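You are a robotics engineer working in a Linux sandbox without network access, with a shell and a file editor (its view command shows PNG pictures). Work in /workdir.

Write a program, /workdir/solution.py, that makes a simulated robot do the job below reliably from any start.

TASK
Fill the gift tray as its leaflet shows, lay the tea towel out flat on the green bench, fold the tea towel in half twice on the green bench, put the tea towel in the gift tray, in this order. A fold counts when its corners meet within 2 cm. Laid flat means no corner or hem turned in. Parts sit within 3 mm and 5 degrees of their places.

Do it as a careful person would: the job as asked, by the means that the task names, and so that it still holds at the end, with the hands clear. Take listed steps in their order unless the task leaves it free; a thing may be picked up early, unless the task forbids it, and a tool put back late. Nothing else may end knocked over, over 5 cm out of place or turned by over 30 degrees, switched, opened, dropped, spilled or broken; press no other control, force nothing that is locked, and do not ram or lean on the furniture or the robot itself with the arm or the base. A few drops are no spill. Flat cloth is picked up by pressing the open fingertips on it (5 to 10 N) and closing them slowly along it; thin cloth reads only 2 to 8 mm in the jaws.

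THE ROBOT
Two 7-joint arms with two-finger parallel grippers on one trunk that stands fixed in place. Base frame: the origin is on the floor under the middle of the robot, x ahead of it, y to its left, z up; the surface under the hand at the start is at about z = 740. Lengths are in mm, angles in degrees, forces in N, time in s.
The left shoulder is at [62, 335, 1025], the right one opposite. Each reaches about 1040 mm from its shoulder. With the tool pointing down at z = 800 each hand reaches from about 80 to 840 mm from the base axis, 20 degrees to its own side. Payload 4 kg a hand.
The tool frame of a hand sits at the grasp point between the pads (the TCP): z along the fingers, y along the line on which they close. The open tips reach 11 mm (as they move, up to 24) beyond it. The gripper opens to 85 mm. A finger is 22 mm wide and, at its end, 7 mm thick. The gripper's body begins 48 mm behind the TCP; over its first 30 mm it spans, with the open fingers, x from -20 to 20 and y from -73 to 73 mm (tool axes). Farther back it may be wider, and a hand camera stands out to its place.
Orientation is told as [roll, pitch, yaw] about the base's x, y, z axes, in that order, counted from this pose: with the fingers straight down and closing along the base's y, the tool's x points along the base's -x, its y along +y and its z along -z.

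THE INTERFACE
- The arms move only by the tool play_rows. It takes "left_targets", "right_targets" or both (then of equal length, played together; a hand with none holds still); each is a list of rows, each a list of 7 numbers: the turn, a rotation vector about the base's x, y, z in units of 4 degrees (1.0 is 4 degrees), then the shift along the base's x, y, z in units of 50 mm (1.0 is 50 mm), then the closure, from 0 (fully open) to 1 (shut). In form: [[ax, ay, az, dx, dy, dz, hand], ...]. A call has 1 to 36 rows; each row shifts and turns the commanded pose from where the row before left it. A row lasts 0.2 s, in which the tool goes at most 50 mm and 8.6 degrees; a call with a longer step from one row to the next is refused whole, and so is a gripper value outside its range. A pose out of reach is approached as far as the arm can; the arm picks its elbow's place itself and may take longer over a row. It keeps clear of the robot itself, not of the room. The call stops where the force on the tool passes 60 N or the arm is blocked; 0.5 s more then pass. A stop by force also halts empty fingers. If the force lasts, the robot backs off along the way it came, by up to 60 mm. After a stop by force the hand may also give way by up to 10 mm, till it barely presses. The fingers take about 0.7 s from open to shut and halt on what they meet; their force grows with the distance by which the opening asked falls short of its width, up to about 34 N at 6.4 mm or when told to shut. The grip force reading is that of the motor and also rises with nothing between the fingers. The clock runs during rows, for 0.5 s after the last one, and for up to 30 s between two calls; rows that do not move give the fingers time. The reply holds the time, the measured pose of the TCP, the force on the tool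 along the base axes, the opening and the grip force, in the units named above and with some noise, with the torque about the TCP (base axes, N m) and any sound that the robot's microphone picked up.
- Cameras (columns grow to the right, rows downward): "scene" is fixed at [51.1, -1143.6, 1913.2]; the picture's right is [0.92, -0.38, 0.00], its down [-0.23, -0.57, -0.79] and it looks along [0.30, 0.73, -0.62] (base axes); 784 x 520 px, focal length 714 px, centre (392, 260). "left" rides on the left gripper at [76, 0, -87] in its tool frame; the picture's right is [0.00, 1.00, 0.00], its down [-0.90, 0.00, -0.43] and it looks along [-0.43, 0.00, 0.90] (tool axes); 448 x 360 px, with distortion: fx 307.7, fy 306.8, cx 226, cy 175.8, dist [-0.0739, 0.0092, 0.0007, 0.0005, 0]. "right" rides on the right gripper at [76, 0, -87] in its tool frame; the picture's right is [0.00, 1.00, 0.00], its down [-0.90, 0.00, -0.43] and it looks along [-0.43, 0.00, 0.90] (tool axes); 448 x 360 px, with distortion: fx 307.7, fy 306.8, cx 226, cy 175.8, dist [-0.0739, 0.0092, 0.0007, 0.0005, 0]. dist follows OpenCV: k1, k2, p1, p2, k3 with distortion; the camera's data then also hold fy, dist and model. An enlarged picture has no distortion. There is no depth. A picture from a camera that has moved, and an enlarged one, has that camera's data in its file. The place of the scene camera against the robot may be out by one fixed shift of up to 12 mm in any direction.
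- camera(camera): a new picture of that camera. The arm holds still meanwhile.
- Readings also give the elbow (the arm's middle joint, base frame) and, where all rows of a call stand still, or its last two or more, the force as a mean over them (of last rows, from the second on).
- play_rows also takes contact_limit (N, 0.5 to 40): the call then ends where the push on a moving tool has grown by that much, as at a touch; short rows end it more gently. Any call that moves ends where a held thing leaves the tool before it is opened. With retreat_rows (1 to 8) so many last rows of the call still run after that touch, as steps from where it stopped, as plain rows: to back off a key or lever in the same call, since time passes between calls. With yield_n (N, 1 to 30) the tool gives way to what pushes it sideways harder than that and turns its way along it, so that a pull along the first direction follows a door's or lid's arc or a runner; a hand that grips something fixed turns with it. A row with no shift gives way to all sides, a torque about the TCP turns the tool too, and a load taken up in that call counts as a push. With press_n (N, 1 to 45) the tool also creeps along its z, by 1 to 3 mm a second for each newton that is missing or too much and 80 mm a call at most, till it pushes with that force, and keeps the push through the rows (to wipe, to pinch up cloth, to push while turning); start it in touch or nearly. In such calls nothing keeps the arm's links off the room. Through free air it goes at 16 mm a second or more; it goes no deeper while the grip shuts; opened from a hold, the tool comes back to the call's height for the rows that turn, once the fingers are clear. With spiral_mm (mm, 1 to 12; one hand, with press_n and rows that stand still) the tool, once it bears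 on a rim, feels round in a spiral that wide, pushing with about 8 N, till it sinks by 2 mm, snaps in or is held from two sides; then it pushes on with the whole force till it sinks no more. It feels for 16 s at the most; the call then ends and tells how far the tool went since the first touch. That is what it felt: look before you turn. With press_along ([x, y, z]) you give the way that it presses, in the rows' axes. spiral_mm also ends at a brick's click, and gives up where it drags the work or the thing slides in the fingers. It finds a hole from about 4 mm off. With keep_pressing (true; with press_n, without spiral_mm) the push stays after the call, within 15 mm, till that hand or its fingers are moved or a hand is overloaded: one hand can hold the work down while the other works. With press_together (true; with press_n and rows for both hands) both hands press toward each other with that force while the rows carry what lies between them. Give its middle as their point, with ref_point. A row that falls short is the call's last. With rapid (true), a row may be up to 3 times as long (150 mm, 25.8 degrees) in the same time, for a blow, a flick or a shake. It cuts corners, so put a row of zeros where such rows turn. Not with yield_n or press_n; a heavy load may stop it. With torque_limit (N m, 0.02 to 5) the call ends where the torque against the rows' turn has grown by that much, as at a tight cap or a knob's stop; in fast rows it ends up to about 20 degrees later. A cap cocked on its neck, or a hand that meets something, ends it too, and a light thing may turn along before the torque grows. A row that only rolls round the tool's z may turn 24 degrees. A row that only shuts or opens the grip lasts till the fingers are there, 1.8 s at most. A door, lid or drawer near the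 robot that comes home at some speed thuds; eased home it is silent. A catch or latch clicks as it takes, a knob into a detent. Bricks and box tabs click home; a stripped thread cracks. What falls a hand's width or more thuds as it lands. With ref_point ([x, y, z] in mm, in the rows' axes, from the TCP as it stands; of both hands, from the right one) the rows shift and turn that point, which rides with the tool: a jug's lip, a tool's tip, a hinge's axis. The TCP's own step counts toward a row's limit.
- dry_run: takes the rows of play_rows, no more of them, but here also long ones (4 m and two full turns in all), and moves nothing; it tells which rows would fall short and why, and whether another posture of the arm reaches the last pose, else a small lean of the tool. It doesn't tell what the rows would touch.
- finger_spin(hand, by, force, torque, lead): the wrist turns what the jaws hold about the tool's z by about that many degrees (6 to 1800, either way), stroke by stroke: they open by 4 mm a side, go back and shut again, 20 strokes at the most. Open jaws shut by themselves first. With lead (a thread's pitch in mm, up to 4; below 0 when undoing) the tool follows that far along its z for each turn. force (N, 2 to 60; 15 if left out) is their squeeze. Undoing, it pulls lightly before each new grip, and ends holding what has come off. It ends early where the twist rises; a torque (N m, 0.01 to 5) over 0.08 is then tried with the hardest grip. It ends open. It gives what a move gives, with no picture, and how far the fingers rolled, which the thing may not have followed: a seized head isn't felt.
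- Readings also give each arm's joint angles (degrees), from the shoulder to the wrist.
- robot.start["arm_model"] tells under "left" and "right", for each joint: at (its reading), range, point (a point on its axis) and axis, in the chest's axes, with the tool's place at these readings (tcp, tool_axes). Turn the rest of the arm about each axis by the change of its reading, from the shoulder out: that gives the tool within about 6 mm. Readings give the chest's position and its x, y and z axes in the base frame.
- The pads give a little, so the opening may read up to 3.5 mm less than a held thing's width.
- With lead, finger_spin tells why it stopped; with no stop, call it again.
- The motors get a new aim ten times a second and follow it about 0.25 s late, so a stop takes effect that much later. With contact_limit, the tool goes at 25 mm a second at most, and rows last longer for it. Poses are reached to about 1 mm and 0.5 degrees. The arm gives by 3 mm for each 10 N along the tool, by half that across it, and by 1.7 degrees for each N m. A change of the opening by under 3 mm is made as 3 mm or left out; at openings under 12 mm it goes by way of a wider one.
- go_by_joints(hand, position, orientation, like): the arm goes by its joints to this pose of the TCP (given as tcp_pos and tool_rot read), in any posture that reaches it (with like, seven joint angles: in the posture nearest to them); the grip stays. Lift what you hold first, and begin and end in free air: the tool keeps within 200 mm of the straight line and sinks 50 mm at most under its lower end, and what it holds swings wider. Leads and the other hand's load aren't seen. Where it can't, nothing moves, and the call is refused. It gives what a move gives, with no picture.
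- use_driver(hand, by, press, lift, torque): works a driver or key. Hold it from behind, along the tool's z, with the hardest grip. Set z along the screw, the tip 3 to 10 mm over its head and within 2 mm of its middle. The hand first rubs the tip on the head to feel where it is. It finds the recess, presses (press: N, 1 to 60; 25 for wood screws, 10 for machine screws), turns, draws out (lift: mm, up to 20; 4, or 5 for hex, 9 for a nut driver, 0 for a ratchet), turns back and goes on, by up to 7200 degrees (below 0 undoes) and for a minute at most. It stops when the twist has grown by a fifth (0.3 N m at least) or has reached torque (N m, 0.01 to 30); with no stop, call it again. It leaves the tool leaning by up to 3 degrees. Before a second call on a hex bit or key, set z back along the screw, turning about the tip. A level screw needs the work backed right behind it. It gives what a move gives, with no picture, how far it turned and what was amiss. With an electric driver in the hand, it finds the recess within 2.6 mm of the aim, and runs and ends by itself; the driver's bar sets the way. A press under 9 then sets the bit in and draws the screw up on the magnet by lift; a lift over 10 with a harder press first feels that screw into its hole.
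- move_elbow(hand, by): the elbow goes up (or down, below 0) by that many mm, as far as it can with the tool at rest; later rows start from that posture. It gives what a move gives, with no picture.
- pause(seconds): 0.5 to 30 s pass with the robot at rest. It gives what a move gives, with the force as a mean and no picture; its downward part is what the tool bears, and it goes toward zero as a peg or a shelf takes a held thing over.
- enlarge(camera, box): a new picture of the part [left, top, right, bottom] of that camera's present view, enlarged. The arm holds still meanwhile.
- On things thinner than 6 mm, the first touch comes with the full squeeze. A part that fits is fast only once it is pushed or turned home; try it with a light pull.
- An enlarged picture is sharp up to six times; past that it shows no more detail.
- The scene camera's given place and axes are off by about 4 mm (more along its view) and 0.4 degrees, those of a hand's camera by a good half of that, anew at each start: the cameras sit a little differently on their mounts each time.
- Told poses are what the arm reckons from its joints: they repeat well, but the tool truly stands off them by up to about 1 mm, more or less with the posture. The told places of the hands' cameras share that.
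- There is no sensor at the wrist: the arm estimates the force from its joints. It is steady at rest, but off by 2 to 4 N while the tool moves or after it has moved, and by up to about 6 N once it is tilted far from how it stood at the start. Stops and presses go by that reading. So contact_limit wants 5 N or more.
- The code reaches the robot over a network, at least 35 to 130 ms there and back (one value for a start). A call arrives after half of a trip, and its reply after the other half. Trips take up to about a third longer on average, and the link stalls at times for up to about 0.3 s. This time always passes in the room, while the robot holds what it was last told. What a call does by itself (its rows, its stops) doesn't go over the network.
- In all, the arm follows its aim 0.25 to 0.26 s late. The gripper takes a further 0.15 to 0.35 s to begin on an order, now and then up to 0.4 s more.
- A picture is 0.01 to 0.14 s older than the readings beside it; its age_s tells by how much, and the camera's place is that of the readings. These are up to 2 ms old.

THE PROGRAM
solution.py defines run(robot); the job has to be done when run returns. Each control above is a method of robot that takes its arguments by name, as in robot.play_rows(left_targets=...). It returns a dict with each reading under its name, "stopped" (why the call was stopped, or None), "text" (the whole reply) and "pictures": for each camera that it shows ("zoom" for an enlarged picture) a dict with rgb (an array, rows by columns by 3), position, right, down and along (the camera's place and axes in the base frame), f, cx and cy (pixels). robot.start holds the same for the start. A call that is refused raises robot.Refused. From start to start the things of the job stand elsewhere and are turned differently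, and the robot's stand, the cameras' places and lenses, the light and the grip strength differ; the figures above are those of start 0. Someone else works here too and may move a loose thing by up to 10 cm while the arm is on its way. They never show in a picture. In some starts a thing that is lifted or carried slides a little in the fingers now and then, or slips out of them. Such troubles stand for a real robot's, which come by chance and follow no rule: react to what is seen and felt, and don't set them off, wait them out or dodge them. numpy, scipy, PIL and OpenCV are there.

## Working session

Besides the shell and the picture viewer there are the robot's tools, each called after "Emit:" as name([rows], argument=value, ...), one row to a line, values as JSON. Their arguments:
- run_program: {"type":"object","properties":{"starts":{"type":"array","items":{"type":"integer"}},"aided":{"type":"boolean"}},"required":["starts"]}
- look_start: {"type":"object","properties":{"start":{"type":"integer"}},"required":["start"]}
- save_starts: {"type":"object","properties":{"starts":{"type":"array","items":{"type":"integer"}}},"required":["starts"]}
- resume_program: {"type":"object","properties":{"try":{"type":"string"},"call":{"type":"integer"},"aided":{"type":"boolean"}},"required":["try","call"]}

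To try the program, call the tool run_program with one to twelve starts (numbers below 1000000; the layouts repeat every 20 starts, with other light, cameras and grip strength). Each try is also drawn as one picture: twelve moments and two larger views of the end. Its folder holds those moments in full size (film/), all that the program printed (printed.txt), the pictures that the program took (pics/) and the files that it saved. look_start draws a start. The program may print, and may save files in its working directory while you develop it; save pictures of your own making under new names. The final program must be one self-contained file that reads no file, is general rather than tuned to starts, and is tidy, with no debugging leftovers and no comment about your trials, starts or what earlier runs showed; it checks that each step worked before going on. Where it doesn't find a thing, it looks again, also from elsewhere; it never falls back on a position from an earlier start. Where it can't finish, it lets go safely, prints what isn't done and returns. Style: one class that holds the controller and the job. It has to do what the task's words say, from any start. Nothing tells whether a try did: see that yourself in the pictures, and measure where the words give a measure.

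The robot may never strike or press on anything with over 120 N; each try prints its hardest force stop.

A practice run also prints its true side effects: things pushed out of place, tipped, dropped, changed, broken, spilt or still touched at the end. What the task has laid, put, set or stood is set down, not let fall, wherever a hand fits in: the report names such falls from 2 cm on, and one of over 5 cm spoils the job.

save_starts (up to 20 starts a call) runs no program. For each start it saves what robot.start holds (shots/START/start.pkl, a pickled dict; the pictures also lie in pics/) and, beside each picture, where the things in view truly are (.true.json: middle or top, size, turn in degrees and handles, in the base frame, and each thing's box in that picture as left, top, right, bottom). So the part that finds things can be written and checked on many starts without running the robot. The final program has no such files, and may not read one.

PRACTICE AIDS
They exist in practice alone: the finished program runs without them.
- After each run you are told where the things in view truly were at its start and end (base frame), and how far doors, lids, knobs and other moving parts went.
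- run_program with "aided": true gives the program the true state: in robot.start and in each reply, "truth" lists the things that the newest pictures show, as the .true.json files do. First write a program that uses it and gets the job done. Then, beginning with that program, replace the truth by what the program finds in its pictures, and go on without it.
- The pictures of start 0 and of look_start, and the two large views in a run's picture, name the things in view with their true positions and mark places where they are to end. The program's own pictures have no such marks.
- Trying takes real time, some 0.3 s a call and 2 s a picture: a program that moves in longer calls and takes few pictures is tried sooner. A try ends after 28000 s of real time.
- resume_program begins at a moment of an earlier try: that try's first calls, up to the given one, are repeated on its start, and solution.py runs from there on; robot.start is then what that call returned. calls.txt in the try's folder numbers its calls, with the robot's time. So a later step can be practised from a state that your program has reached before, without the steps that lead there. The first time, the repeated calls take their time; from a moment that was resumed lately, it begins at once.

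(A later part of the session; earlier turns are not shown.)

```bash
cd /workdir && wc -l dev/*.py && cat dev/70_cloth.py
```

```text
    77 dev/10_head.py
   172 dev/20_arms.py
   289 dev/30_see.py
    90 dev/40_room.py
   234 dev/50_fill.py
   135 dev/60_towel.py
   446 dev/70_cloth.py
    53 dev/base0.py
   131 dev/dbg.py
   294 dev/dbg_old.py
  1921 total

    # ------------------------------------------------------------------ handling cloth

    def tip_grip(self, shape, tip, inset=INSET, width=64.0):
        """A grip across a tip of the outline; by default with a finger on the bench on either side of it."""
        outward = self.unit(tip - self.grid[shape.mask & (np.linalg.norm(self.grid - tip, axis=-1) < 45.0)].mean(axis=0))
        return Grip(tip, outward, inset, self.leftward(outward), width)

    def hem_grips(self, first, second, inward, inset=INSET, depth=30.0, roll=2.5):
        """Grips at the left and the right end of a hem, which gather it into a pleat between the fingers."""
        along = self.unit(first - second)
        return {hand: Grip(end, side * along, inset, inward, depth + 10.0, depth, roll) for (hand, side), end in zip(SIDE.items(), (first, second))}

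    @staticmethod
    def grip_point(grip, spare=None):
        """Where the hand comes down for a grip; with the length that slips from a hem grip, the point that is held."""
        depth = grip.depth and grip.depth - (grip.width / 2 if spare is None else spare)
        return grip.corner - grip.inset * grip.outward + depth * grip.across

    def room_at(self, hand, tip, attitude, opening):
        """The room around a hand with its fingertips at this point; none if it is out of reach."""
        position, attitude = self.pose(tip, attitude, opening)
        return self.clearance(self.obstacles(tip, towel=False), position, attitude, opening) * self.reaches(hand, position, attitude)

    def grip_attitude(self, hand, grip, turn=0.0):
        """The attitude for a grip that leaves room for the hand and for a later turn, or None."""
        tip, options = self.at(self.grip_point(grip), BENCH + 6.0), [(-np.inf, None)]
        for side, tilt in itertools.product((1.0, -1.0), (0.0, 12.0, -12.0, 24.0, -24.0)):
            yaw = self.heading(grip.across) - 90.0 * side
            attitude = np.array([yaw, tilt, grip.roll * side])
            room = self.room_at(hand, tip, attitude, grip.width)
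            if room > 1.0 and tip[0] > self.front + 10.0 and abs(self.free_yaw(hand, tip, yaw) + turn) < 160.0:
                options.append((min(room, 8.0) - 0.3 * abs(tilt) - 3.0 * grip.camera * self.direction(yaw) @ grip.outward, attitude))
        return max(options, key=lambda option: option[0])[1]

    def pinch(self, grips, turn=0.0, reach=35.0):
        """Looks at each place from close by, presses the open fingertips down there and shuts them slowly."""
        attitudes = {hand: self.grip_attitude(hand, grip, turn) for hand, grip in grips.items()}
        if any(attitude is None for attitude in attitudes.values()):
            raise Failed("the towel lies out of reach")

        def poses(height):
            return {hand: self.pose(self.at(self.grip_point(grip), height), attitudes[hand], grip.width) for hand, grip in grips.items()}

        self.closure.update(dict.fromkeys(grips, 0.0))
        self.move({hand: (self.at(pose[0], max(self.position(hand)[2] - 150.0, 900.0)), pose[1]) for hand, pose in poses(850.0).items()})
        if "left" in grips:
            self.raise_elbow(-30.0)
        self.move(poses(850.0), still=2)
        grips = {hand: self.find_corner(hand, grip, reach) for hand, grip in grips.items()}
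        if min(self.room_at(hand, self.at(self.grip_point(grip), BENCH + 6.0), attitudes[hand], grip.width) for hand, grip in grips.items()) <= 0.0:
            raise Failed("there is no room for the fingers")
        self.closure.update({hand: 1.0 - grip.width / FULL_OPENING for hand, grip in grips.items()})
        self.move(poses(BENCH + 35.0), step=25.0, still=1)
        self.move(poses(BENCH + 5.0), step=12.0)
        for _ in range(4):
            if self.gather(grips):
                break
        self.debug_held('pinched', grips)  #DBG
        self.check_hold(grips)

    def gather(self, grips):
        """Shuts the fingers while they press on the bench. False if a fold that gave way cut this short."""
        self.play({hand: [] for hand in grips}, still=4, **PRESS)
        rows = {}
        for hand, grip in grips.items():
            start = min(self.opening(hand), grip.width)
            widths = np.r_[np.linspace(start, min(start, 8.0), 8)[1:], np.zeros(3)]
            creeps = -np.diff(widths, prepend=start) * (0.4 if grip.depth > 40 else 0.25 if grip.depth else 0.0)
            rows[hand] = [[0.0, 0.0, 0.0, *(creep * grip.across / 50.0), 0.0, 1.0 - width / FULL_OPENING] for creep, width in zip(creeps, widths)]
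            self.closure[hand] = 1.0
        if self.play_rows(rows, **PRESS)["stopped"]:
            return False
        for _ in range(3):
            loose = [hand for hand in grips if self.state[hand + "_gripper_force"] < 9.0 and self.opening(hand) > 3.5]
            if loose:
                before = [(self.opening(h), self.state[h + "_gripper_force"]) for h in loose]  #DBG
                self.play_rows({hand: [[0.0] * 6 + [1.0 - (self.opening(hand) + 4.0) / FULL_OPENING]] + [[0.0] * 6 + [1.0]] * 4 for hand in loose})
                self.note('R again', before, [(self.opening(h), self.state[h + "_gripper_force"]) for h in loose])  #DBG
        return True

    def holds_cloth(self, hand):
        return self.closure[hand] == 1.0 and 0.5 < self.opening(hand) < 25.0 and self.state[hand + "_gripper_force"] > 1.5

    def check_hold(self, hands):
        if not all(self.holds_cloth(hand) for hand in hands):
            raise Failed("the towel is not in the fingers")

    def carry(self, goals, **options):
        """Moves the fingertips of hands that hold cloth to (point, attitude) goals."""
        poses = {hand: self.pose(np.asarray(tip, float), self.attitude(hand) if attitude is None else attitude) for hand, (tip, attitude) in goals.items()}
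        for _ in range(4):
            stopped = self.move(poses, **options)["stopped"]
            self.check_hold(goals)
            if not stopped:
                return
        raise Failed("the arm is held up")

    def bar(self):
        """The line between the fingertips of the two hands: its middle, the way that it faces and its length."""
        line = (self.tip("left") - self.tip("right"))[:2]
        return (self.tip("left") + self.tip("right"))[:2] / 2, self.heading(line) - 90.0, np.linalg.norm(line)

    def sweep(self, middle, height, facing=None, span=None, lean=0.0, step=20.0, **options):
        """Moves the two hands as if they held the ends of a bar; they lean the way that it faces."""
        for _ in range(4):
            here, faces, length = self.bar()
            turn = 0.0 if facing is None else self.wrap(facing - faces)
            starts = {hand: np.array([*here, self.tip(hand)[2], 0.0, length, *self.upright(hand)[1]]) for hand in HANDS}
            goal = np.array([*middle, height, turn, span or length, *(lean * self.direction(faces + turn))])
            change = np.max([np.abs(goal - start) for start in starts.values()], axis=0)
            count = int(np.ceil(max((np.linalg.norm(change[:3]) + change[4] / 2) / step, (change[3] + np.linalg.norm(change[5:])) / 5.0, 1.0)))
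            paths = {hand: [self.pose(row[:3] + self.at(side * row[4] / 2 * self.direction(faces + row[3] + 90.0), 0.0),
                                      self.leaning(self.upright(hand)[0] + row[3], row[5:]))
                            for row in np.linspace(starts[hand], goal, count + 1)[1:]] for hand, side in SIDE.items()}
            stopped = self.play(paths, **options)["stopped"]
            self.check_hold(HANDS)
            if not stopped or "contact_limit" in options:
                return
        raise Failed("the arms are held up")

    def hang_over_edge(self, span, drop, y):
        """Lifts the towel, pulls the held points apart and lets its end down in front of the bench."""
        middle, _, length = self.bar()
        self.sweep(middle + 0.25 * (self.spot - middle), 900.0, span=min(length, span) - 6.0, step=25.0)
        self.sweep((390.0, y), BENCH + drop + 40.0, 0.0, step=28.0)
        self.sweep((390.0, y), BENCH + drop + 40.0, 0.0, span, step=5.0, contact_limit=6)
        self.debug_held(f'stretched {self.bar()[2]:.0f}', [])  #DBG
        self.sweep((self.front - 40.0, y), BENCH + drop + 30.0, 0.0, lean=25.0, step=25.0, still=2)
        self.sweep((self.front - 40.0, y), BENCH + drop - 40.0, 0.0, lean=25.0)

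    def lay_out(self, span, drop, near, y, lean):
        """Draws the hanging towel up over the bench's edge and lays it down, so that it begins at x = near."""
        self.hang_over_edge(span, drop, y)
        self.sweep((self.front + 0.4 * drop, y), BENCH + 0.45 * drop, lean=20.0)
        self.sweep((near + drop - 35.0, y), BENCH + 28.0, lean=lean)
        self.sweep((near + drop, y), BENCH + 8.0, lean=lean, step=12.0, still=1)

    def let_go(self, hands, way, width, steps):
        """Opens and draws the fingers off; a step is (how far onward, how far up, the share of the lean that is left)."""
        self.closure.update(dict.fromkeys(hands, 1.0 - width / FULL_OPENING))
        self.play({hand: [self.pose(self.tip(hand) + self.at(on * way, up), self.leaning(self.upright(hand)[0], share * self.upright(hand)[1]))
                          for on, up, share in steps] for hand in hands})

    def stroke_off(self, hands, way, onward=45.0):
        """Lets go of a hem and strokes it over, so that it falls onward."""
        self.let_go(hands, way, 14.0, [(0, 1, 1.0), (0, 2, 1.0), (0, 3, 1.0), (0, 4, 1.0)])
        self.let_go(hands, way, 20.0, [(part * onward, up, share) for part, up, share in (
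            (0.15, 3, 0.95), (0.3, 7, 0.85), (0.55, 13, 0.75), (0.8, 23, 0.65), (1.0, 40, 0.5), (1.0, 65, 0.35))])

    def lift_off(self, hands):
        """Lets go of corners where they lie."""
        self.let_go(hands, AHEAD, 38.0, [(0, up, 1.0) for up in (0, 1, 2, 3, 12, 30, 65)])

    def spread_fingers(self, ways, reach, **options):
        """Opens each hand with its hind finger at rest, so that the other one goes this far its way."""
        widths = np.linspace(min(self.opening(hand) for hand in ways), reach, 9)
        rises = np.diff(self.tip_length(widths), prepend=self.tip_length(widths[0]))
        closures = 1.0 - np.r_[widths[1:], reach] / FULL_OPENING
        self.closure.update(dict.fromkeys(ways, closures[-1]))
        self.play_rows({hand: [[0.0, 0.0, 0.0, *(more / 100.0 * way), rise / 50.0, closure]
                               for more, rise, closure in zip(np.diff(widths, prepend=widths[0]), rises, closures)] for hand, way in ways.items()}, **options)

    def lift(self, hands, by):
        goals = {hand: (self.position(hand) + by * UP, None) for hand in hands}
        if self.move(goals, step=25.0)["stopped"]:
            self.move(goals)

    def iron(self, strokes, floor, reach=70.0):
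        """Pins the cloth with one finger and strokes it flat with the other; a stroke is the point where it ends and its way."""
        starts = {hand: (end - (reach + 4.0) * way, self.heading(way) + 90.0) for hand, (end, way) in strokes.items()}
        starts = {hand: (point, min(yaw, yaw + 180.0, key=lambda to: abs(self.yaw_change(hand, self.at(point, floor), to))))
                  for hand, (point, yaw) in starts.items()}
        self.closure.update(dict.fromkeys(strokes, 1.0))
        for height, step in ((55.0, 45.0), (5.0, 17.0)):
            self.move({hand: self.pose(self.at(point, floor + height), (yaw, 0.0, 0.0)) for hand, (point, yaw) in starts.items()}, step=step)
        self.play({hand: [] for hand in strokes}, still=3, **PRESS)
        self.spread_fingers({hand: way for hand, (_, way) in strokes.items()}, reach, **PRESS)
        self.lift(strokes, 60.0)
        self.debug_held('ironed', strokes)  #DBG

    def set_down(self, hands, point):
        """Draws held cloth down to a point of the bench and lets go."""
        by = self.at(point, BENCH + 25.0) - np.mean([self.tip(hand) for hand in hands], axis=0)
        self.move({hand: (self.position(hand) + by, None) for hand in hands}, step=30.0)
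        self.lift_off(hands)

    def free_hands(self):
        """Sets cloth that is still held down on the free part of the bench and lifts the hands."""
        hands = [hand for hand in HANDS if self.holds_cloth(hand)]
        middle = np.mean([self.tip(hand) for hand in hands or HANDS], axis=0)
        if hands and middle[2] > BENCH + 45.0:
            if len(hands) == 1:
                self.park(self.other(hands[0]))
            by = self.at(self.spot - (50.0, 0.0) - middle[:2], 0.0)
            self.move({hand: (self.position(hand) + by, None) for hand in hands}, step=30.0)
            self.set_down(hands, self.spot + (110.0, 0.0))
        elif hands:
            self.lift_off(hands)
        self.rise(900.0)

    def park(self, hand):
        """Takes a hand out of the other's way."""
        self.go(hand, self.at(self.position(hand), max(self.position(hand)[2], 900.0)))
        self.go(hand, (420.0, 290.0, 1100.0) if hand == "left" else (380.0, -620.0, 1100.0), (-90.0 * SIDE[hand], 0.0, 0.0))

    # ------------------------------------------------------------------ the towel's steps

    def pack_towel(self):
        """Looks at the towel and does the step that its shape calls for, till it lies folded in the tray."""
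        self.plan_bench()
        folds, refolds = -1, 0
        for _ in range(45):
            try:
                shape = self.view_towel()
                if folds < 0 and self.steps[-1:] == ["hem"] and self.is_folded(shape, 0, 18.0):
                    self.smooth_towel(shape)
                    continue
                reached = next((count for count in (folds + 1, folds) if 0 <= count <= 2 and self.is_folded(shape, count)), -1)
                refolds = refolds + 1 if reached == folds else 0
                folds = reached if refolds < 4 else -1
                self.done[1:] = JOBS[1:1 + (folds > -1) + (folds > 1)]
                self.note('R STATE', self.n, round(self.state['t']), 'folds', folds, self.steps[-3:])  #DBG
                if (self.fold_first, self.fold_second, self.put_in_tray, self.spread_out)[folds](shape):
                    return
            except (Failed, self.robot.Refused) as trouble:
                print("trying again:", trouble)
                self.note('R TROUBLE', self.n, trouble)  #DBG
                self.steps.append("trouble")
                self.free_hands()
        raise Failed("the towel could not be managed")

    def spread_out(self, shape):
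        """One step toward a flat towel: lays it out by a long hem if one shows, else by two opposite corners."""
        troubles = self.steps[-6:].count("trouble")
        done = [step for step in self.steps if step != "trouble"]
        patience = 12 if shape.mask.sum() * CELL ** 2 > 0.75 * LENGTH * WIDTH else 3
        hems = self.find_hems(shape) if "diagonal" in done[-patience:] and troubles < 3 else []
        grips = [self.hem_grips(*hem) for hem in hems]
        grips = [pair for pair in grips if all(self.grip_attitude(hand, grip) is not None for hand, grip in pair.items())]
        if grips:
            self.note('R way', 0, 'near' if grips[0]['left'].across[0] > 0 else 'far')  #DBG
            self.steps.append("hem")
            self.pinch(grips[troubles // 2 % len(grips)], reach=65.0)
            self.lay_out(LENGTH - 2 * INSET, WIDTH - INSET, self.spot[0] - WIDTH / 2, self.spot[1], 26.0)
            self.stroke_off(HANDS, AHEAD)
        else:
            layered = done[-1:] in (["fold"], ["tray"]) or done[-1:] == ["diagonal"] and troubles != 2
            self.steps.append("diagonal")
            self.take_diagonal(shape, layered)
            self.lay_out(np.hypot(LENGTH, WIDTH) - 2 * INSET - 15.0, WIDTH - 65.0, self.spot[0] - WIDTH / 2 + 10.0, np.mean(self.zone), 0.0)
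            self.lift_off(HANDS)

    def take_diagonal(self, shape, layered):
        """Passes the towel from hand to hand by its trailing corner till the two hold opposite corners.

        A towel that lies in layers is first taken by its top layer alone, so that it falls open.
        """
        tips = shape.corners[[0, 3, 1, 2]] if layered else self.best_tips(shape, self.grid[shape.mask].mean(axis=0))
        grips = [(hand, self.tip_grip(shape, tip, *((46.0, 44.0) if layered else ()))) for tip in tips for hand in HANDS[::-1]]
        usable = [(hand, grip) for hand, grip in grips if self.grip_attitude(hand, grip) is not None]
        if not usable:
            raise Failed("the towel lies out of reach")
        hand, grip = usable[self.steps[-6:].count("trouble") % len(usable)]
        self.park(self.other(hand))
        for enough in (DIAGONAL_TRAIL, DIAGONAL_TRAIL, DIAGONAL_TRAIL, 240.0, 240.0):
            self.pinch({hand: grip}, reach=55.0)
            self.carry({hand: (self.at(self.tip(hand), 900.0), None)}, step=35.0)
            holder, hand, grip = hand, self.other(hand), self.trail(hand)
            self.note('R tail at', round(np.linalg.norm(grip.corner - self.tip(holder)[:2])))  #DBG
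            if np.linalg.norm(grip.corner - self.tip(holder)[:2]) > enough:
                self.pinch({hand: grip}, reach=55.0)
                self.carry({hand: (self.tip(hand) + (0.0, 25.0 * SIDE[holder], 130.0), None)}, step=30.0)
                return
            self.set_down([holder], self.tip(holder)[:2] + (100.0, -60.0 * SIDE[holder]))
            self.park(holder)
        raise Failed("no two opposite corners were found")

    def trail(self, hand):
        """Lets the towel hang from one hand and drags its lowest corner along the bench. Gives the grip for that corner."""
        side, other = SIDE[hand], self.other(hand)
        start, end = (self.zone[0] + 85.0, self.zone[1] - 25.0) if hand == "left" else (self.zone[1] - 85.0, self.zone[0] + 15.0)
        start, end = np.array([self.spot[0] - 20.0, start]), np.array([self.spot[0] - 10.0, end])
        reach, yaw = SHOULDER[hand][:2] - start, -90.0 * side
        lean = np.clip(0.15 * (np.linalg.norm(reach) - 480.0), 12.0, 50.0)
        self.carry({hand: (self.at(self.spot, 1200.0), self.leaning(yaw, 25.0 * self.unit(reach)))}, step=40.0)
        self.carry({hand: (self.at(start, 1255.0), self.leaning(yaw, lean * self.unit(reach)))}, step=30.0, still=3)
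        self.carry({hand: (self.at(end, 1000.0), (yaw, 0.0, 0.0))}, step=26.0)
        self.closure[other] = 0.0
        self.go(other, (450.0, end[1] - 400.0 * side, 1080.0), (-yaw, 8.0, 0.0), still=2)
        shape = self.shape_of([self.picture(other)])
        tips = [tip for tip in self.best_tips(shape, end) if (end[1] - tip[1]) * side > 60.0] if shape else []
        grips = [grip for grip in (self.tip_grip(shape, tip) for tip in tips) if self.grip_attitude(other, grip) is not None]
        if not grips:
            raise Failed("the towel's end does not lie on the bench")
        return grips[0]

    def smooth_towel(self, shape):
        """Strokes the two corners flat by which the towel was laid out."""
        self.steps.append("smooth")
        self.note('R STATE', self.n, round(self.state['t']), 'folds', 's', self.steps[-3:])  #DBG
        _, b, c, _ = self.squared(shape)
        self.iron({hand: (corner - 6.0 * way, way) for hand, corner, way in (
            ("left", b, self.unit(shape.ahead + 1.5 * shape.left)), ("right", c, self.unit(shape.ahead - 1.5 * shape.left)))}, BENCH + LAYER)

    def fold_first(self, shape):
        """Hangs the towel from its left hem, lays the lower half out away from the robot and the upper half back on it."""
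        self.steps.append("fold")
        a, b, _, _ = self.squared(shape)
        self.pinch(self.side_grips(b, a, -1.0, 1), 115.0 - self.heading(b - a))
        span, half = self.bar()[2], LENGTH / 2 - 22.0
        near, y = max(self.spot[0] - 75.0, self.front + 110.0), min(self.zone[1] - WIDTH / 2 - 65.0, -30.0)
        self.hang_over_edge(span, LENGTH / 2 + half, y)
        self.sweep((self.front + 0.25 * LENGTH, y), BENCH + half + 0.15 * LENGTH, lean=12.0)
        self.sweep((near + 0.6 * LENGTH, y), BENCH + half + 12.0)
        self.sweep((near + LENGTH / 2 - 0.15 * half, y), BENCH + 0.9 * half)
        self.sweep((near + LENGTH / 2 - 0.5 * half, y), BENCH + 0.6 * half, still=2)
        corners = self.meet((np.array([near, y + WIDTH / 2]), np.array([near, y - WIDTH / 2])), -1.0, 1, 0.0)
        way = -self.direction(self.bar()[1])
        self.spread_fingers(dict.fromkeys(HANDS, way), 48.0)
        self.lift(HANDS, 60.0)
        self.debug_held('free', HANDS)  #DBG
        ways = {hand: self.unit(way - 0.7 * side * self.leftward(way)) for hand, side in SIDE.items()}
        self.iron({hand: (corner - 10.0 * ways[hand], ways[hand]) for hand, corner in zip(HANDS, corners)}, BENCH + 2 * LAYER)

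    def fold_second(self, shape):
        """Takes both layers of the right side, with the left hand at the hems, and turns them over on to the left side."""
        self.steps.append("fold")
        a, b, c, d = self.squared(shape)
        self.pinch(self.side_grips(d, c, -1.0, 2))
        start = self.bar()[0]
        way = a + b - 2 * start
        way *= 0.5 - 24.0 / np.linalg.norm(way / 2)
        for part, height, lean in ((0.08, 0.2, 0.0), (0.25, 0.38, 5.0), (0.5, 0.46, 13.0), (0.68, 0.4, 13.0)):
            self.sweep(start + part * way, BENCH + 8.0 + height * np.linalg.norm(way), lean=lean, step=14.0)
        self.settle(*HANDS)
        self.meet((a, b), 1.0, 2, 26.0)
        way = self.direction(self.bar()[1])
        ends = {hand: self.tip(hand)[:2] + 42.0 * way for hand in HANDS}
        self.let_go(HANDS, way, 16.0, [(0, 1, 1.0), (0, 2, 1.0), (0, 2, 1.0), (0, 2, 1.0)])
        self.let_go(HANDS, way, 22.0, [(6, 4, 0.9), (13, 9, 0.8), (20, 16, 0.65), (27, 26, 0.5), (30, 45, 0.3), (20, 60, 0.1)])
        self.debug_held('free', HANDS)  #DBG
        self.iron({hand: (end, way) for hand, end in ends.items()}, BENCH + 4 * LAYER, 80.0)

    def side_grips(self, first, second, side, layers):
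        """Grips for the ends of a side, with the cloth to the left (1) or the right (-1) of the way from the second to the first."""
        inward = side * self.leftward(self.unit(first - second))
        return self.hem_grips(first, second, inward, 14.0 + 4.0 * layers, 30.0 + 10.0 * layers, 1.0 + layers)

    def meet(self, corners, side, layers, lean):
        """Brings the held side down on the side that lies on the bench, whose corners are sought anew on the way. Gives these."""
        span, floor = self.bar()[2], BENCH + 4 * layers * LAYER - 1.0
        spare, aside = OVERLAY[layers]
        for reach, inside, height in ((70.0, 35.0, 45.0), (30.0, 10.0, 15.0), (30.0, 0.0, 0.0), (30.0, 0.0, 0.0)):
            corners = [self.find_corner(hand, mate._replace(depth=16.0), reach).corner for hand, mate in self.side_grips(*corners, side, layers).items()]
            mates = self.side_grips(*corners, side, layers)
            left, right = (self.grip_point(mate, spare - inside / layers) + aside * mates["left"].outward for mate in mates.values())
            self.note('R meet', np.round(corners).tolist(), (left - self.tip('left')[:2]).round(), (right - self.tip('right')[:2]).round())  #DBG
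            self.sweep((left + right) / 2, floor + height, self.heading(left - right) - 90.0, min(np.linalg.norm(left - right), span), lean, 11.0, still=2)
        self.debug_held(f'down mates {corners[0].round()} {corners[1].round()}', HANDS)  #DBG
        return corners

    def put_in_tray(self, shape):
        """Takes the packet by all four layers of its near side, and lays it down in the free room like a card."""
        self.steps.append("tray")
        a, _, _, d = corners = self.squared(shape)
        inward = -self.leftward(self.unit(a - d))
        grip = Grip(a, self.unit(a - d), 45.0, inward, 82.0, 72.0, 4.0, -1.0)
        self.park("right")
        self.pinch({"left": grip})
        start, yaw, length = self.tip("left")[:2], self.upright("left")[0], LENGTH / 2 - grip.depth + 2.0

        def swing(foot, way, floor, stops):
            for angle, lean in stops:
                out, up = (length - 4.0) * self.direction(angle)
                self.carry({"left": (self.at(foot - out * way, floor + up), self.leaning(yaw, lean * way))}, step=18.0)

        def unhand(foot, way, floor):
            self.carry({"left": (self.at(foot - length * way, floor + 8.0), self.leaning(yaw, 0.0 * way))}, step=12.0, still=1)
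            self.play({"left": []}, still=3, **PRESS)
            self.debug_held('down', ['left'])  #DBG
            self.spread_fingers({"left": -way}, FULL_OPENING, **PRESS)
            self.lift(["left"], 60.0)
            self.debug_held('free', ['left'])  #DBG

        foot = start + length * inward
        for on, up in ((5.0, 35.0), (25.0, 48.0)):
            self.carry({"left": (self.at(start + on * inward, BENCH + up), (yaw, 0.0, 0.0))}, step=15.0)
        if self.cloth_at("left", start + 30.0 * grip.outward - 15.0 * inward):
            unhand(foot, inward, BENCH)
            raise Failed("a layer of the towel stayed behind")
        swing(foot, inward, BENCH + 4.0, ((50.0, 10.0),))
        self.carry({"left": (self.at(foot - 30.0 * inward, BENCH + length + 115.0), self.leaning(yaw, 15.0 * inward))}, step=22.0, still=2)
        self.debug_held('packet', ['left'])  #DBG
        self.raise_elbow()
        along = self.direction(self.tray[2] + 90.0)
        along *= np.sign(along[0])
        aside = (self.grip_point(grip) - corners.mean(axis=0)) @ grip.outward
        foot = self.tray_point(COMPARTMENT[0]) + aside * self.leftward(along) + (LENGTH / 4 + 12.0) * along
        yaw += self.heading(along) - self.heading(inward)
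        self.carry({"left": (self.at(foot - 15.0 * along, BENCH + length + 115.0), self.leaning(yaw, 10.0 * along))}, step=25.0)
        self.raise_elbow()
        self.carry({"left": (self.at(foot - 15.0 * along, BENCH + length + 25.0), None)}, step=20.0, still=3)
        swing(foot, along, BENCH + TRAY_FLOOR + 3.0, ((76.0, 10.0), (58.0, 10.0), (35.0, 8.0), (15.0, 4.0)))
        unhand(foot, along, BENCH + TRAY_FLOOR)
        self.iron({"left": (foot - (length + 68.0) * along + 12.0 * self.leftward(along), -along)}, BENCH + TRAY_FLOOR + 4 * LAYER, 80.0)
        return self.lies_in_tray()

    def cloth_at(self, hand, point):
        """Whether a hand's camera sees cloth on the bench around a point."""
        self.settle(hand)
        picture = self.picture(hand)
        tints, seen = self.from_above([picture], BENCH + 3.0, point + np.stack(np.mgrid[-14:15, -14:15], -1))
        self.debug_corner(picture, point, None); self.note('R behind', self.is_red(tints).sum(), seen.sum(), self.true_line())  #DBG
        return self.is_red(tints).sum() > 70

    def lies_in_tray(self):
        """Whether the packet lies in the tray's free room and is as large as it should be."""
        middle = self.tray_point(COMPARTMENT[0])
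        self.closure["left"] = 0.0
        self.go("left", self.at(middle + (0.0, -10.0), 1000.0), (90.0, 0.0, 0.0), still=2)
        shape = self.shape_of([self.picture("left")], BENCH + 10.0)
        if shape is None:
            return False
        inside = (np.abs(self.in_tray_frame(self.grid[shape.mask]) - COMPARTMENT[0]) < np.array(COMPARTMENT[1]) / 2 + 12.0).all(axis=1)
        area = shape.mask.sum() * CELL ** 2 / (LENGTH * WIDTH / 4)
        self.note('R in tray', round(inside.mean(), 3), round(area, 2), (self.in_tray_frame(shape.corners) - COMPARTMENT[0]).round().tolist())  #DBG
        return inside.mean() > 0.9 and 0.75 < area < 1.25

    # ------------------------------------------------------------------ the job

    def run(self):
        try:
            self.fill_tray()
            self.done.append(JOBS[0])
            self.pack_towel()
            self.done = list(JOBS)
        except (Failed, self.robot.Refused) as trouble:
            print("stopped:", trouble)
        try:
            self.free_hands()
            self.rise(1000.0)
        except self.robot.Refused as trouble:
            print("the hands could not be cleared:", trouble)
        undone = [job for job in JOBS if job not in self.done]
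        print("not done: " + "; ".join(undone) if undone else "all done")
```

```bash
cd /workdir && cat dev/10_head.py && cat dev/dbg.py && cat exp/all.py && cat tools/build.py
```

```text
"""Fill the gift tray, then spread the tea towel, fold it twice and lay it in the tray.

Lengths are in mm and angles in degrees, in the robot's base frame. A hand's attitude is
(yaw, tilt, lean): a turn about the vertical, about the line on which the fingers close and
across that line. All seeing is done with the cameras on the hands.
"""
import contextlib
import itertools
from collections import namedtuple

import cv2
import numpy as np
from scipy import ndimage, optimize
from scipy.spatial.transform import Rotation

JOBS = ("fill the gift tray", "lay the tea towel out flat", "fold the tea towel twice", "put the tea towel in the tray")

BENCH = 740.0
HANDS = ("left", "right")
SIDE = {"left": 1.0, "right": -1.0}
SHOULDER = {"left": np.array([62.0, 335.0, 1025.0]), "right": np.array([62.0, -335.0, 1025.0])}
CAMERA = np.array([76.0, 0.0, -87.0])  # in the tool frame
CAMERA_PITCH = 25.5
WRIST = 309.0  # from the TCP back to the wrist's bend
FULL_OPENING = 85.0
TIP_FRONT = 8.7  # where the camera sees the fingertips' rounded front edge, along the tool's x
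HOME = {  # position, attitude and joint angles
    "left": ((450.0, 240.0, 1110.0), (90.0, 0.0, 0.0), (22.0, 11.0, 12.0, 84.0, -2.0, 85.0, 77.0)),
    "right": ((470.0, -170.0, 1110.0), (-90.0, 0.0, 0.0), (24.0, 16.0, 0.0, 78.0, 0.0, 86.0, 66.0)),
}
DOWN = np.diag([-1.0, 1.0, -1.0])
UP = np.array([0.0, 0.0, 1.0])
AHEAD = np.array([1.0, 0.0])
PRESS = {"press_n": 8, "press_along": [0.0, 0.0, -1.0]}

# The map of the bench: cell [i, j] lies at MAP_ORIGIN + CELL * (i, j).
MAP_ORIGIN, MAP_SHAPE, CELL = np.array([140.0, -720.0]), (430, 690), 2.0

# A tint is (log red/green, log blue/green) less that of the bench.
WOOD = (0.38, -0.08)

# rings: (radius, depth under the top) of the edges seen from above; grip: how far the
# fingertips come down the side; spot: radius and depth of the patch that has the tint.
Part = namedtuple("Part", "radius height grip rings tint spot")
PARTS = {
    "tin": Part(25.0, 42.0, 19.0, ((25.0, 0.0),), (0.26, 0.10), (22.0, 3.0)),
    "lid": Part(28.5, 12.0, 9.0, ((28.0, 0.3),), (0.50, -0.30), (26.0, 0.0)),
    "jar": Part(17.0, 58.0, 24.0, ((17.0, 0.3), (14.5, 0.3)), (0.85, 0.14), (9.0, 12.0)),
    "cork": Part(16.5, 22.0, 9.0, ((16.2, 0.3), (16.5, 11.0)), (0.45, -0.12), (14.0, 3.0)),
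    "votive": Part(20.0, 40.0, 21.0, ((20.0, 0.0),), (0.46, -0.82), (18.0, 10.0)),
}

# The tray's first axis points from its middle to the insert with the wells.
TRAY_HALF, TRAY_HEIGHT, TRAY_FLOOR, INSERT_TOP, INSERT_EDGE = 140.0, 30.0, 4.0, 22.0, 60.0
WELLS = {"tin": ((97.0, 81.0), 26.3), "jar": ((97.0, -4.5), 17.7), "votive": ((97.0, -85.0), 21.2)}
CHAMFER = 1.6
COMPARTMENT = (-38.0, 0.0), (188.0, 264.0)  # the free room beside the insert: middle and size

# The leaflet's steps: a part, the well it goes to, and for a closure the part that it is pressed on.
STEPS = (("tin", "tin", None), ("lid", "tin", "tin"), ("jar", "jar", None), ("cork", "jar", "jar"), ("votive", "votive", None))
SEAT = {"tin": 8.0, "lid": 41.0, "jar": 8.0, "cork": 56.0, "votive": 8.0}  # each part's foot over the bench when it is home

LENGTH, WIDTH = 434.0, 290.0  # the towel
DIAGONAL_TRAIL = 305.0  # a towel that is dragged by a corner trails at least this far behind the hand
# The towel's outline after 0, 1 and 2 folds: its least and its greatest size across and along x, and how blunt a corner may be.
OUTLINES = (((423.0, 280.0), (446.0, 301.0), 11.0), ((281.0, 204.0), (308.0, 230.0), 15.0), ((125.0, 200.0), (165.0, 238.0), 26.0))
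INSET = 24.0  # how far from a corner the towel is held
# For one and for two layers: how far the held side is laid onward and toward the left hand, as bends take up cloth.
OVERLAY = {1: (3.0, 6.0), 2: (3.0, 0.0)}
LAYER = 2.0  # the cloth's thickness

# corners: near left, far left, far right, near right; left and ahead: the ways that its sides run.
Shape = namedtuple("Shape", "mask points stripes corners left ahead")
# A pinch this far in from a corner; the fingers stand this wide open and close along across. With no depth, the
# corner's tip lies between them. Else one finger starts on the bench and the other this deep in from a hem.
# The hand rolls so much toward the cloth, and has its camera outward (1) or inward (-1) if there is room.
Grip = namedtuple("Grip", "corner outward inset across width depth roll camera", defaults=(0.0, 0.0, 1.0))


import json, pickle, time, traceback
np.set_printoptions(precision=1, suppress=True, linewidth=250)
class Dev(GiftTrayJob):
    shots = 2; press = 8; style = 0; creep = 0.4
    def __init__(self, robot):
        self.f = open('log.txt', 'w'); self.n = 0; self.truth = {}; self.t0 = time.time(); self.k = 0
        super().__init__(robot); self.take(robot.start)
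    def take(self, r):
        for o in r.get('truth') or []:
            self.truth[o['name'] + ('_top' if 'top' in o else '')] = o
    def note(self, *a):
        print('#', *a, file=self.f, flush=True)
    def call(self, control, **k):
        self.n += 1
        try: r = super().call(control, **k)
        except Exception as e:
            self.note('REFUSED', control, e); self.n -= 1; raise
        self.take(r)
        if 'left_tcp_pos' in r:
            hs = [h for h in HANDS if h + '_targets' in k or k.get('hand') == h] or HANDS
            o = {a: b for a, b in k.items() if 'targets' not in a}
            s = f"[{self.n} t{r['t']:.0f}] " + ('' if control == 'play_rows' else control + ' ') + (str(o) if o else '')
            for h in hs:
                s += f" {h[0].upper()} p{r[h+'_tcp_pos']} a{[round(v) for v in r[h+'_tool_rot'][::-1]]} F{r[h+'_wrist_force']} o{r[h+'_opening']} g{r[h+'_gripper_force']} j3={r[h+'_joint angles'][2]:.0f} j7={r[h+'_joint angles'][6]:.0f} ey={r[h+'_elbow'][1]:.0f}".replace(', ', ' ')
            extra = [l for l in r['text'].split('\n') if not l.startswith(('t:', 'left_', 'right_', 'chest', 'left joints', 'right joints'))]
            print(s, ' | '.join(extra), file=self.f, flush=True)
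        return r
    def dump(self, name, obj):
        self.k += 1; pickle.dump(obj, open(f'{self.k:03d}_{name}.pkl', 'wb'))
    def show(self, name, im):
        self.k += 1; cv2.imwrite(f'{self.k:03d}_{name}.jpg', np.clip(im, 0, 255).astype(np.uint8)[:, :, ::-1]); self.note('saved', f'{self.k:03d}_{name}')
    def true_towel(self):
        if not self.truth: return None
        t = self.truth.get('tea towel')
        if t: self.note('TRUE towel', np.array(t['own_corners']).astype(int).tolist(), t['lies_open'], t['top_z']); return np.array(t['own_corners'])
def run(robot):
    j = Dev(robot)
    try: experiment(j)
    except Exception: j.note(traceback.format_exc()); print('CRASH', traceback.format_exc()[-300:])
    j.note('real time', round(time.time() - j.t0))
def _debug_rings(self, picture, pts, share, score, args):
    self.dump('ring', ({k: v for k, v in picture.items() if k not in ('tint', 'free')}, args, self.mount_error, dict(self.truth))); self.k -= 1
    im = picture['rgb'].copy()
    im[picture['free'] < 0.5] //= 2
    for u, v in self.project(picture, pts[::2]):
        cv2.circle(im, (int(round(u)), int(round(v))), 1, (255, 0, 255), -1)
    cv2.putText(im, f'{share:.2f} {score:.2f}', (5, 350), 0, 0.6, (255, 255, 0), 2)
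    self.show('ring', im)
Dev.debug_rings = _debug_rings
NAMES = dict(zip(PARTS, ['candle tin', 'tin lid', 'match jar', 'jar cork', 'beeswax votive']))
def _true_part(self, name):
    o = self.truth.get(NAMES[name])
    if o: self.note('TRUE', name, o['centre'], o['foot_top_z'], 'tilt', o['tilt'], 'yaw', o['yaw'])
def _true_tray_frame(self, p):
    o = self.truth.get('gift tray')
    if not o: return None
    a = self.direction(o['yaw']); d = p[:2] - o['centre'][:2]
    return np.array([d @ a, d @ [-a[1], a[0]]])
Dev.true_part = _true_part; Dev.true_tray_frame = _true_tray_frame

def _resume(self):
    for h in HANDS: self.closure[h] = 1.0 if self.opening(h) < 12 else 1 - min(self.opening(h) / 85, 1)
Dev.resume = _resume
def _variant(self):
    import os
    for k in range(40):
        try: os.mkdir(f'/workdir/tmp_v/{k}'); return k
        except FileExistsError: continue
Dev.variant = _variant
def _true_line(self):
    t = self.truth.get('tea towel')
    if not t: return ''
    c = np.array(t['own_corners']); d = [round(np.linalg.norm(c[a] - c[b])) for a, b in ((0, 1), (3, 2), (0, 3), (1, 2), (0, 2), (1, 3))]
    return f"TRUE {c.astype(int).tolist()} open {t['lies_open']} top {t['top_z']:.0f} d {d}".replace(', ', ',')
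Dev.true_line = _true_line
def _rgb(t):
    g = np.exp(t[..., 2] + 5.0); return np.clip(np.dstack([g * np.exp(t[..., 0] - .23), g, g * np.exp(t[..., 1] - .21)]), 0, 255).astype(np.uint8)
def _debug_shape(self, pictures, tints, seen, mask):
    self.dump('shape', ([{k: v for k, v in p.items() if k not in ('tint', 'free')} for p in pictures], dict(self.truth), self.mount_error, self.bench_tint)); self.k -= 1
    im = _rgb(tints) * seen[..., None].astype(np.uint8)
    im[mask & ~ndimage.binary_erosion(mask)] = (0, 0, 255)
    t = self.truth.get('tea towel')
    for c in (t['own_corners'] if t else []):
        i, k = ((np.array(c[:2]) - MAP_ORIGIN) / CELL).round().astype(int); cv2.circle(im, (int(k), int(i)), 3, (255, 255, 0), 1)
    lo = 100 if not mask.any() or self.grid[mask][:, 1].mean() < 150 else 290
    self.show('shape', np.ascontiguousarray(im[10:290, lo:lo + 400][::-1, ::-1])); self.note('R view', self.true_line())
Dev.debug_shape = _debug_shape
def _debug_corner(self, picture, guess, corner):
    im = picture['rgb'].copy()
    for p, col in ((guess, (0, 0, 255)), (corner, (255, 255, 0))):
        if p is not None: cv2.circle(im, tuple(int(v) for v in self.project(picture, self.at(p, 743.0))), 4, col, 1)
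    self.show('corner', im)
    t = self.truth.get('tea towel'); near = None
    if t and corner is not None:
        c = np.array(t['own_corners']); near = (c - self.at(corner, 740))[np.argsort(np.linalg.norm(c[:, :2] - corner, axis=1))[:2]].round().tolist()
    self.note('corner', guess, corner, 'true minus seen', near)
Dev.debug_corner = _debug_corner
def _debug_held(self, what, hands):
    if self.truth:
        if not hands: self.call('camera', camera='left')
        for h in list(hands)[:self.shots if what.split()[0] in ('down','free','packet') or self.steps[-1:] != ['diagonal'] else 0]: self.show(what.split()[0], self.call('camera', camera=h)['pictures'][h]['rgb'])
    self.note('R', what, self.n, [self.opening(h) for h in hands], [self.tip(h).round().astype(int).tolist() for h in hands], self.true_line())
Dev.debug_held = _debug_held
def _refind(self):
    for h in HANDS: self.robot.start.setdefault('pictures', {})[h] = self.call('camera', camera=h)['pictures'][h]
    self.resume(); self.survey(); self.placed = [s[0] for s in STEPS]; self.done = [JOBS[0]]
    for name, well, _ in STEPS: self.places[name] = self.at(self.tray_point(WELLS[well][0]), BENCH + SEAT[name] + PARTS[name].height)
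Dev.refind = _refind
def _quick(self, tag):
    import os
    f = f'/workdir/cache_{tag}.pkl'; keys = 'tray heights heap front bench_tint mount_error places placed done zone spot back'.split()
    if os.path.exists(f):
        d, pics = pickle.load(open(f, 'rb')); self.__dict__.update(d); self.robot.start['pictures'] = pics; self.resume()
    else:
        self.refind(); self.plan_bench(); pickle.dump(({k: getattr(self, k) for k in keys}, {h: self.robot.start['pictures'][h] for h in HANDS}), open(f, 'wb'))
Dev.quick = _quick
def closeup(j, spots, tag):
    goals={}
    for hand,(point,yaw) in spots.items():
        att=np.array([yaw,-9.5,0.0]); lens=j.lens(hand,np.zeros(3),j.axes_of(att))
        goals[hand]=(point-180.0*lens['along']-lens['position'],att); j.closure[hand]=0.0
    j.move({h:(j.at(p,880.0),a) for h,(p,a) in goals.items()}); j.move(goals,still=2)
    for hand,(point,yaw) in spots.items():
        p=j.picture(hand,point,55.0)
        j.dump(tag,({k:v for k,v in p.items() if k not in ('tint','free')},dict(j.truth),j.bench_tint,point)); j.k-=1
        im=p['rgb'].copy(); t=j.truth.get('tea towel')
        for c in (t['own_corners'] if t else []):
            cv2.circle(im,tuple(int(v) for v in np.clip(j.project(p,np.array(c,float)),-999,999)),2,(255,255,0),1)
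        j.show(tag,im)
def experiment(j):
    real=j.view_towel; n=[0]
    class Stop(Exception): pass
    def view():
        n[0]+=1
        if time.time()-j.t0>3000: raise Stop()
        shape=real()
        if j.steps[-1:]==['fold']:
            a,b,c,d=j.squared(shape)
            if np.linalg.norm(a-d)>240 and np.linalg.norm(a-b)<260: closeup(j,{'left':(j.at(a+(14,-14),744),-65.0),'right':(j.at(d+(14,14),744),65.0)},'half')
            elif np.linalg.norm(a-d)<200:
                j.park('right'); closeup(j,{'left':(j.at(a+(14,-14),748),-65.0)},'quarter')
        return shape
    j.view_towel=view
    try: j.run()
    except Stop: pass
    j.note('R END',j.true_line())
import sys,glob
# build.py EXPERIMENT -> dev build ; build.py final -> clean build
src=''.join(open(f).read() for f in sorted(glob.glob('/workdir/dev/[0-9][0-9]_*.py')))
if sys.argv[1]=='final':
    src=''.join(l for l in src.splitlines(True) if '#DBG' not in l)+'\n\ndef run(robot):\n    GiftTrayJob(robot).run()\n'
else:
    src+=open('/workdir/dev/dbg.py').read()+open(f'/workdir/exp/{sys.argv[1]}.py').read()
out=sys.argv[2] if len(sys.argv)>2 else '/workdir/solution.py'
open(out,'w').write(src); compile(src,out,'exec')
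```

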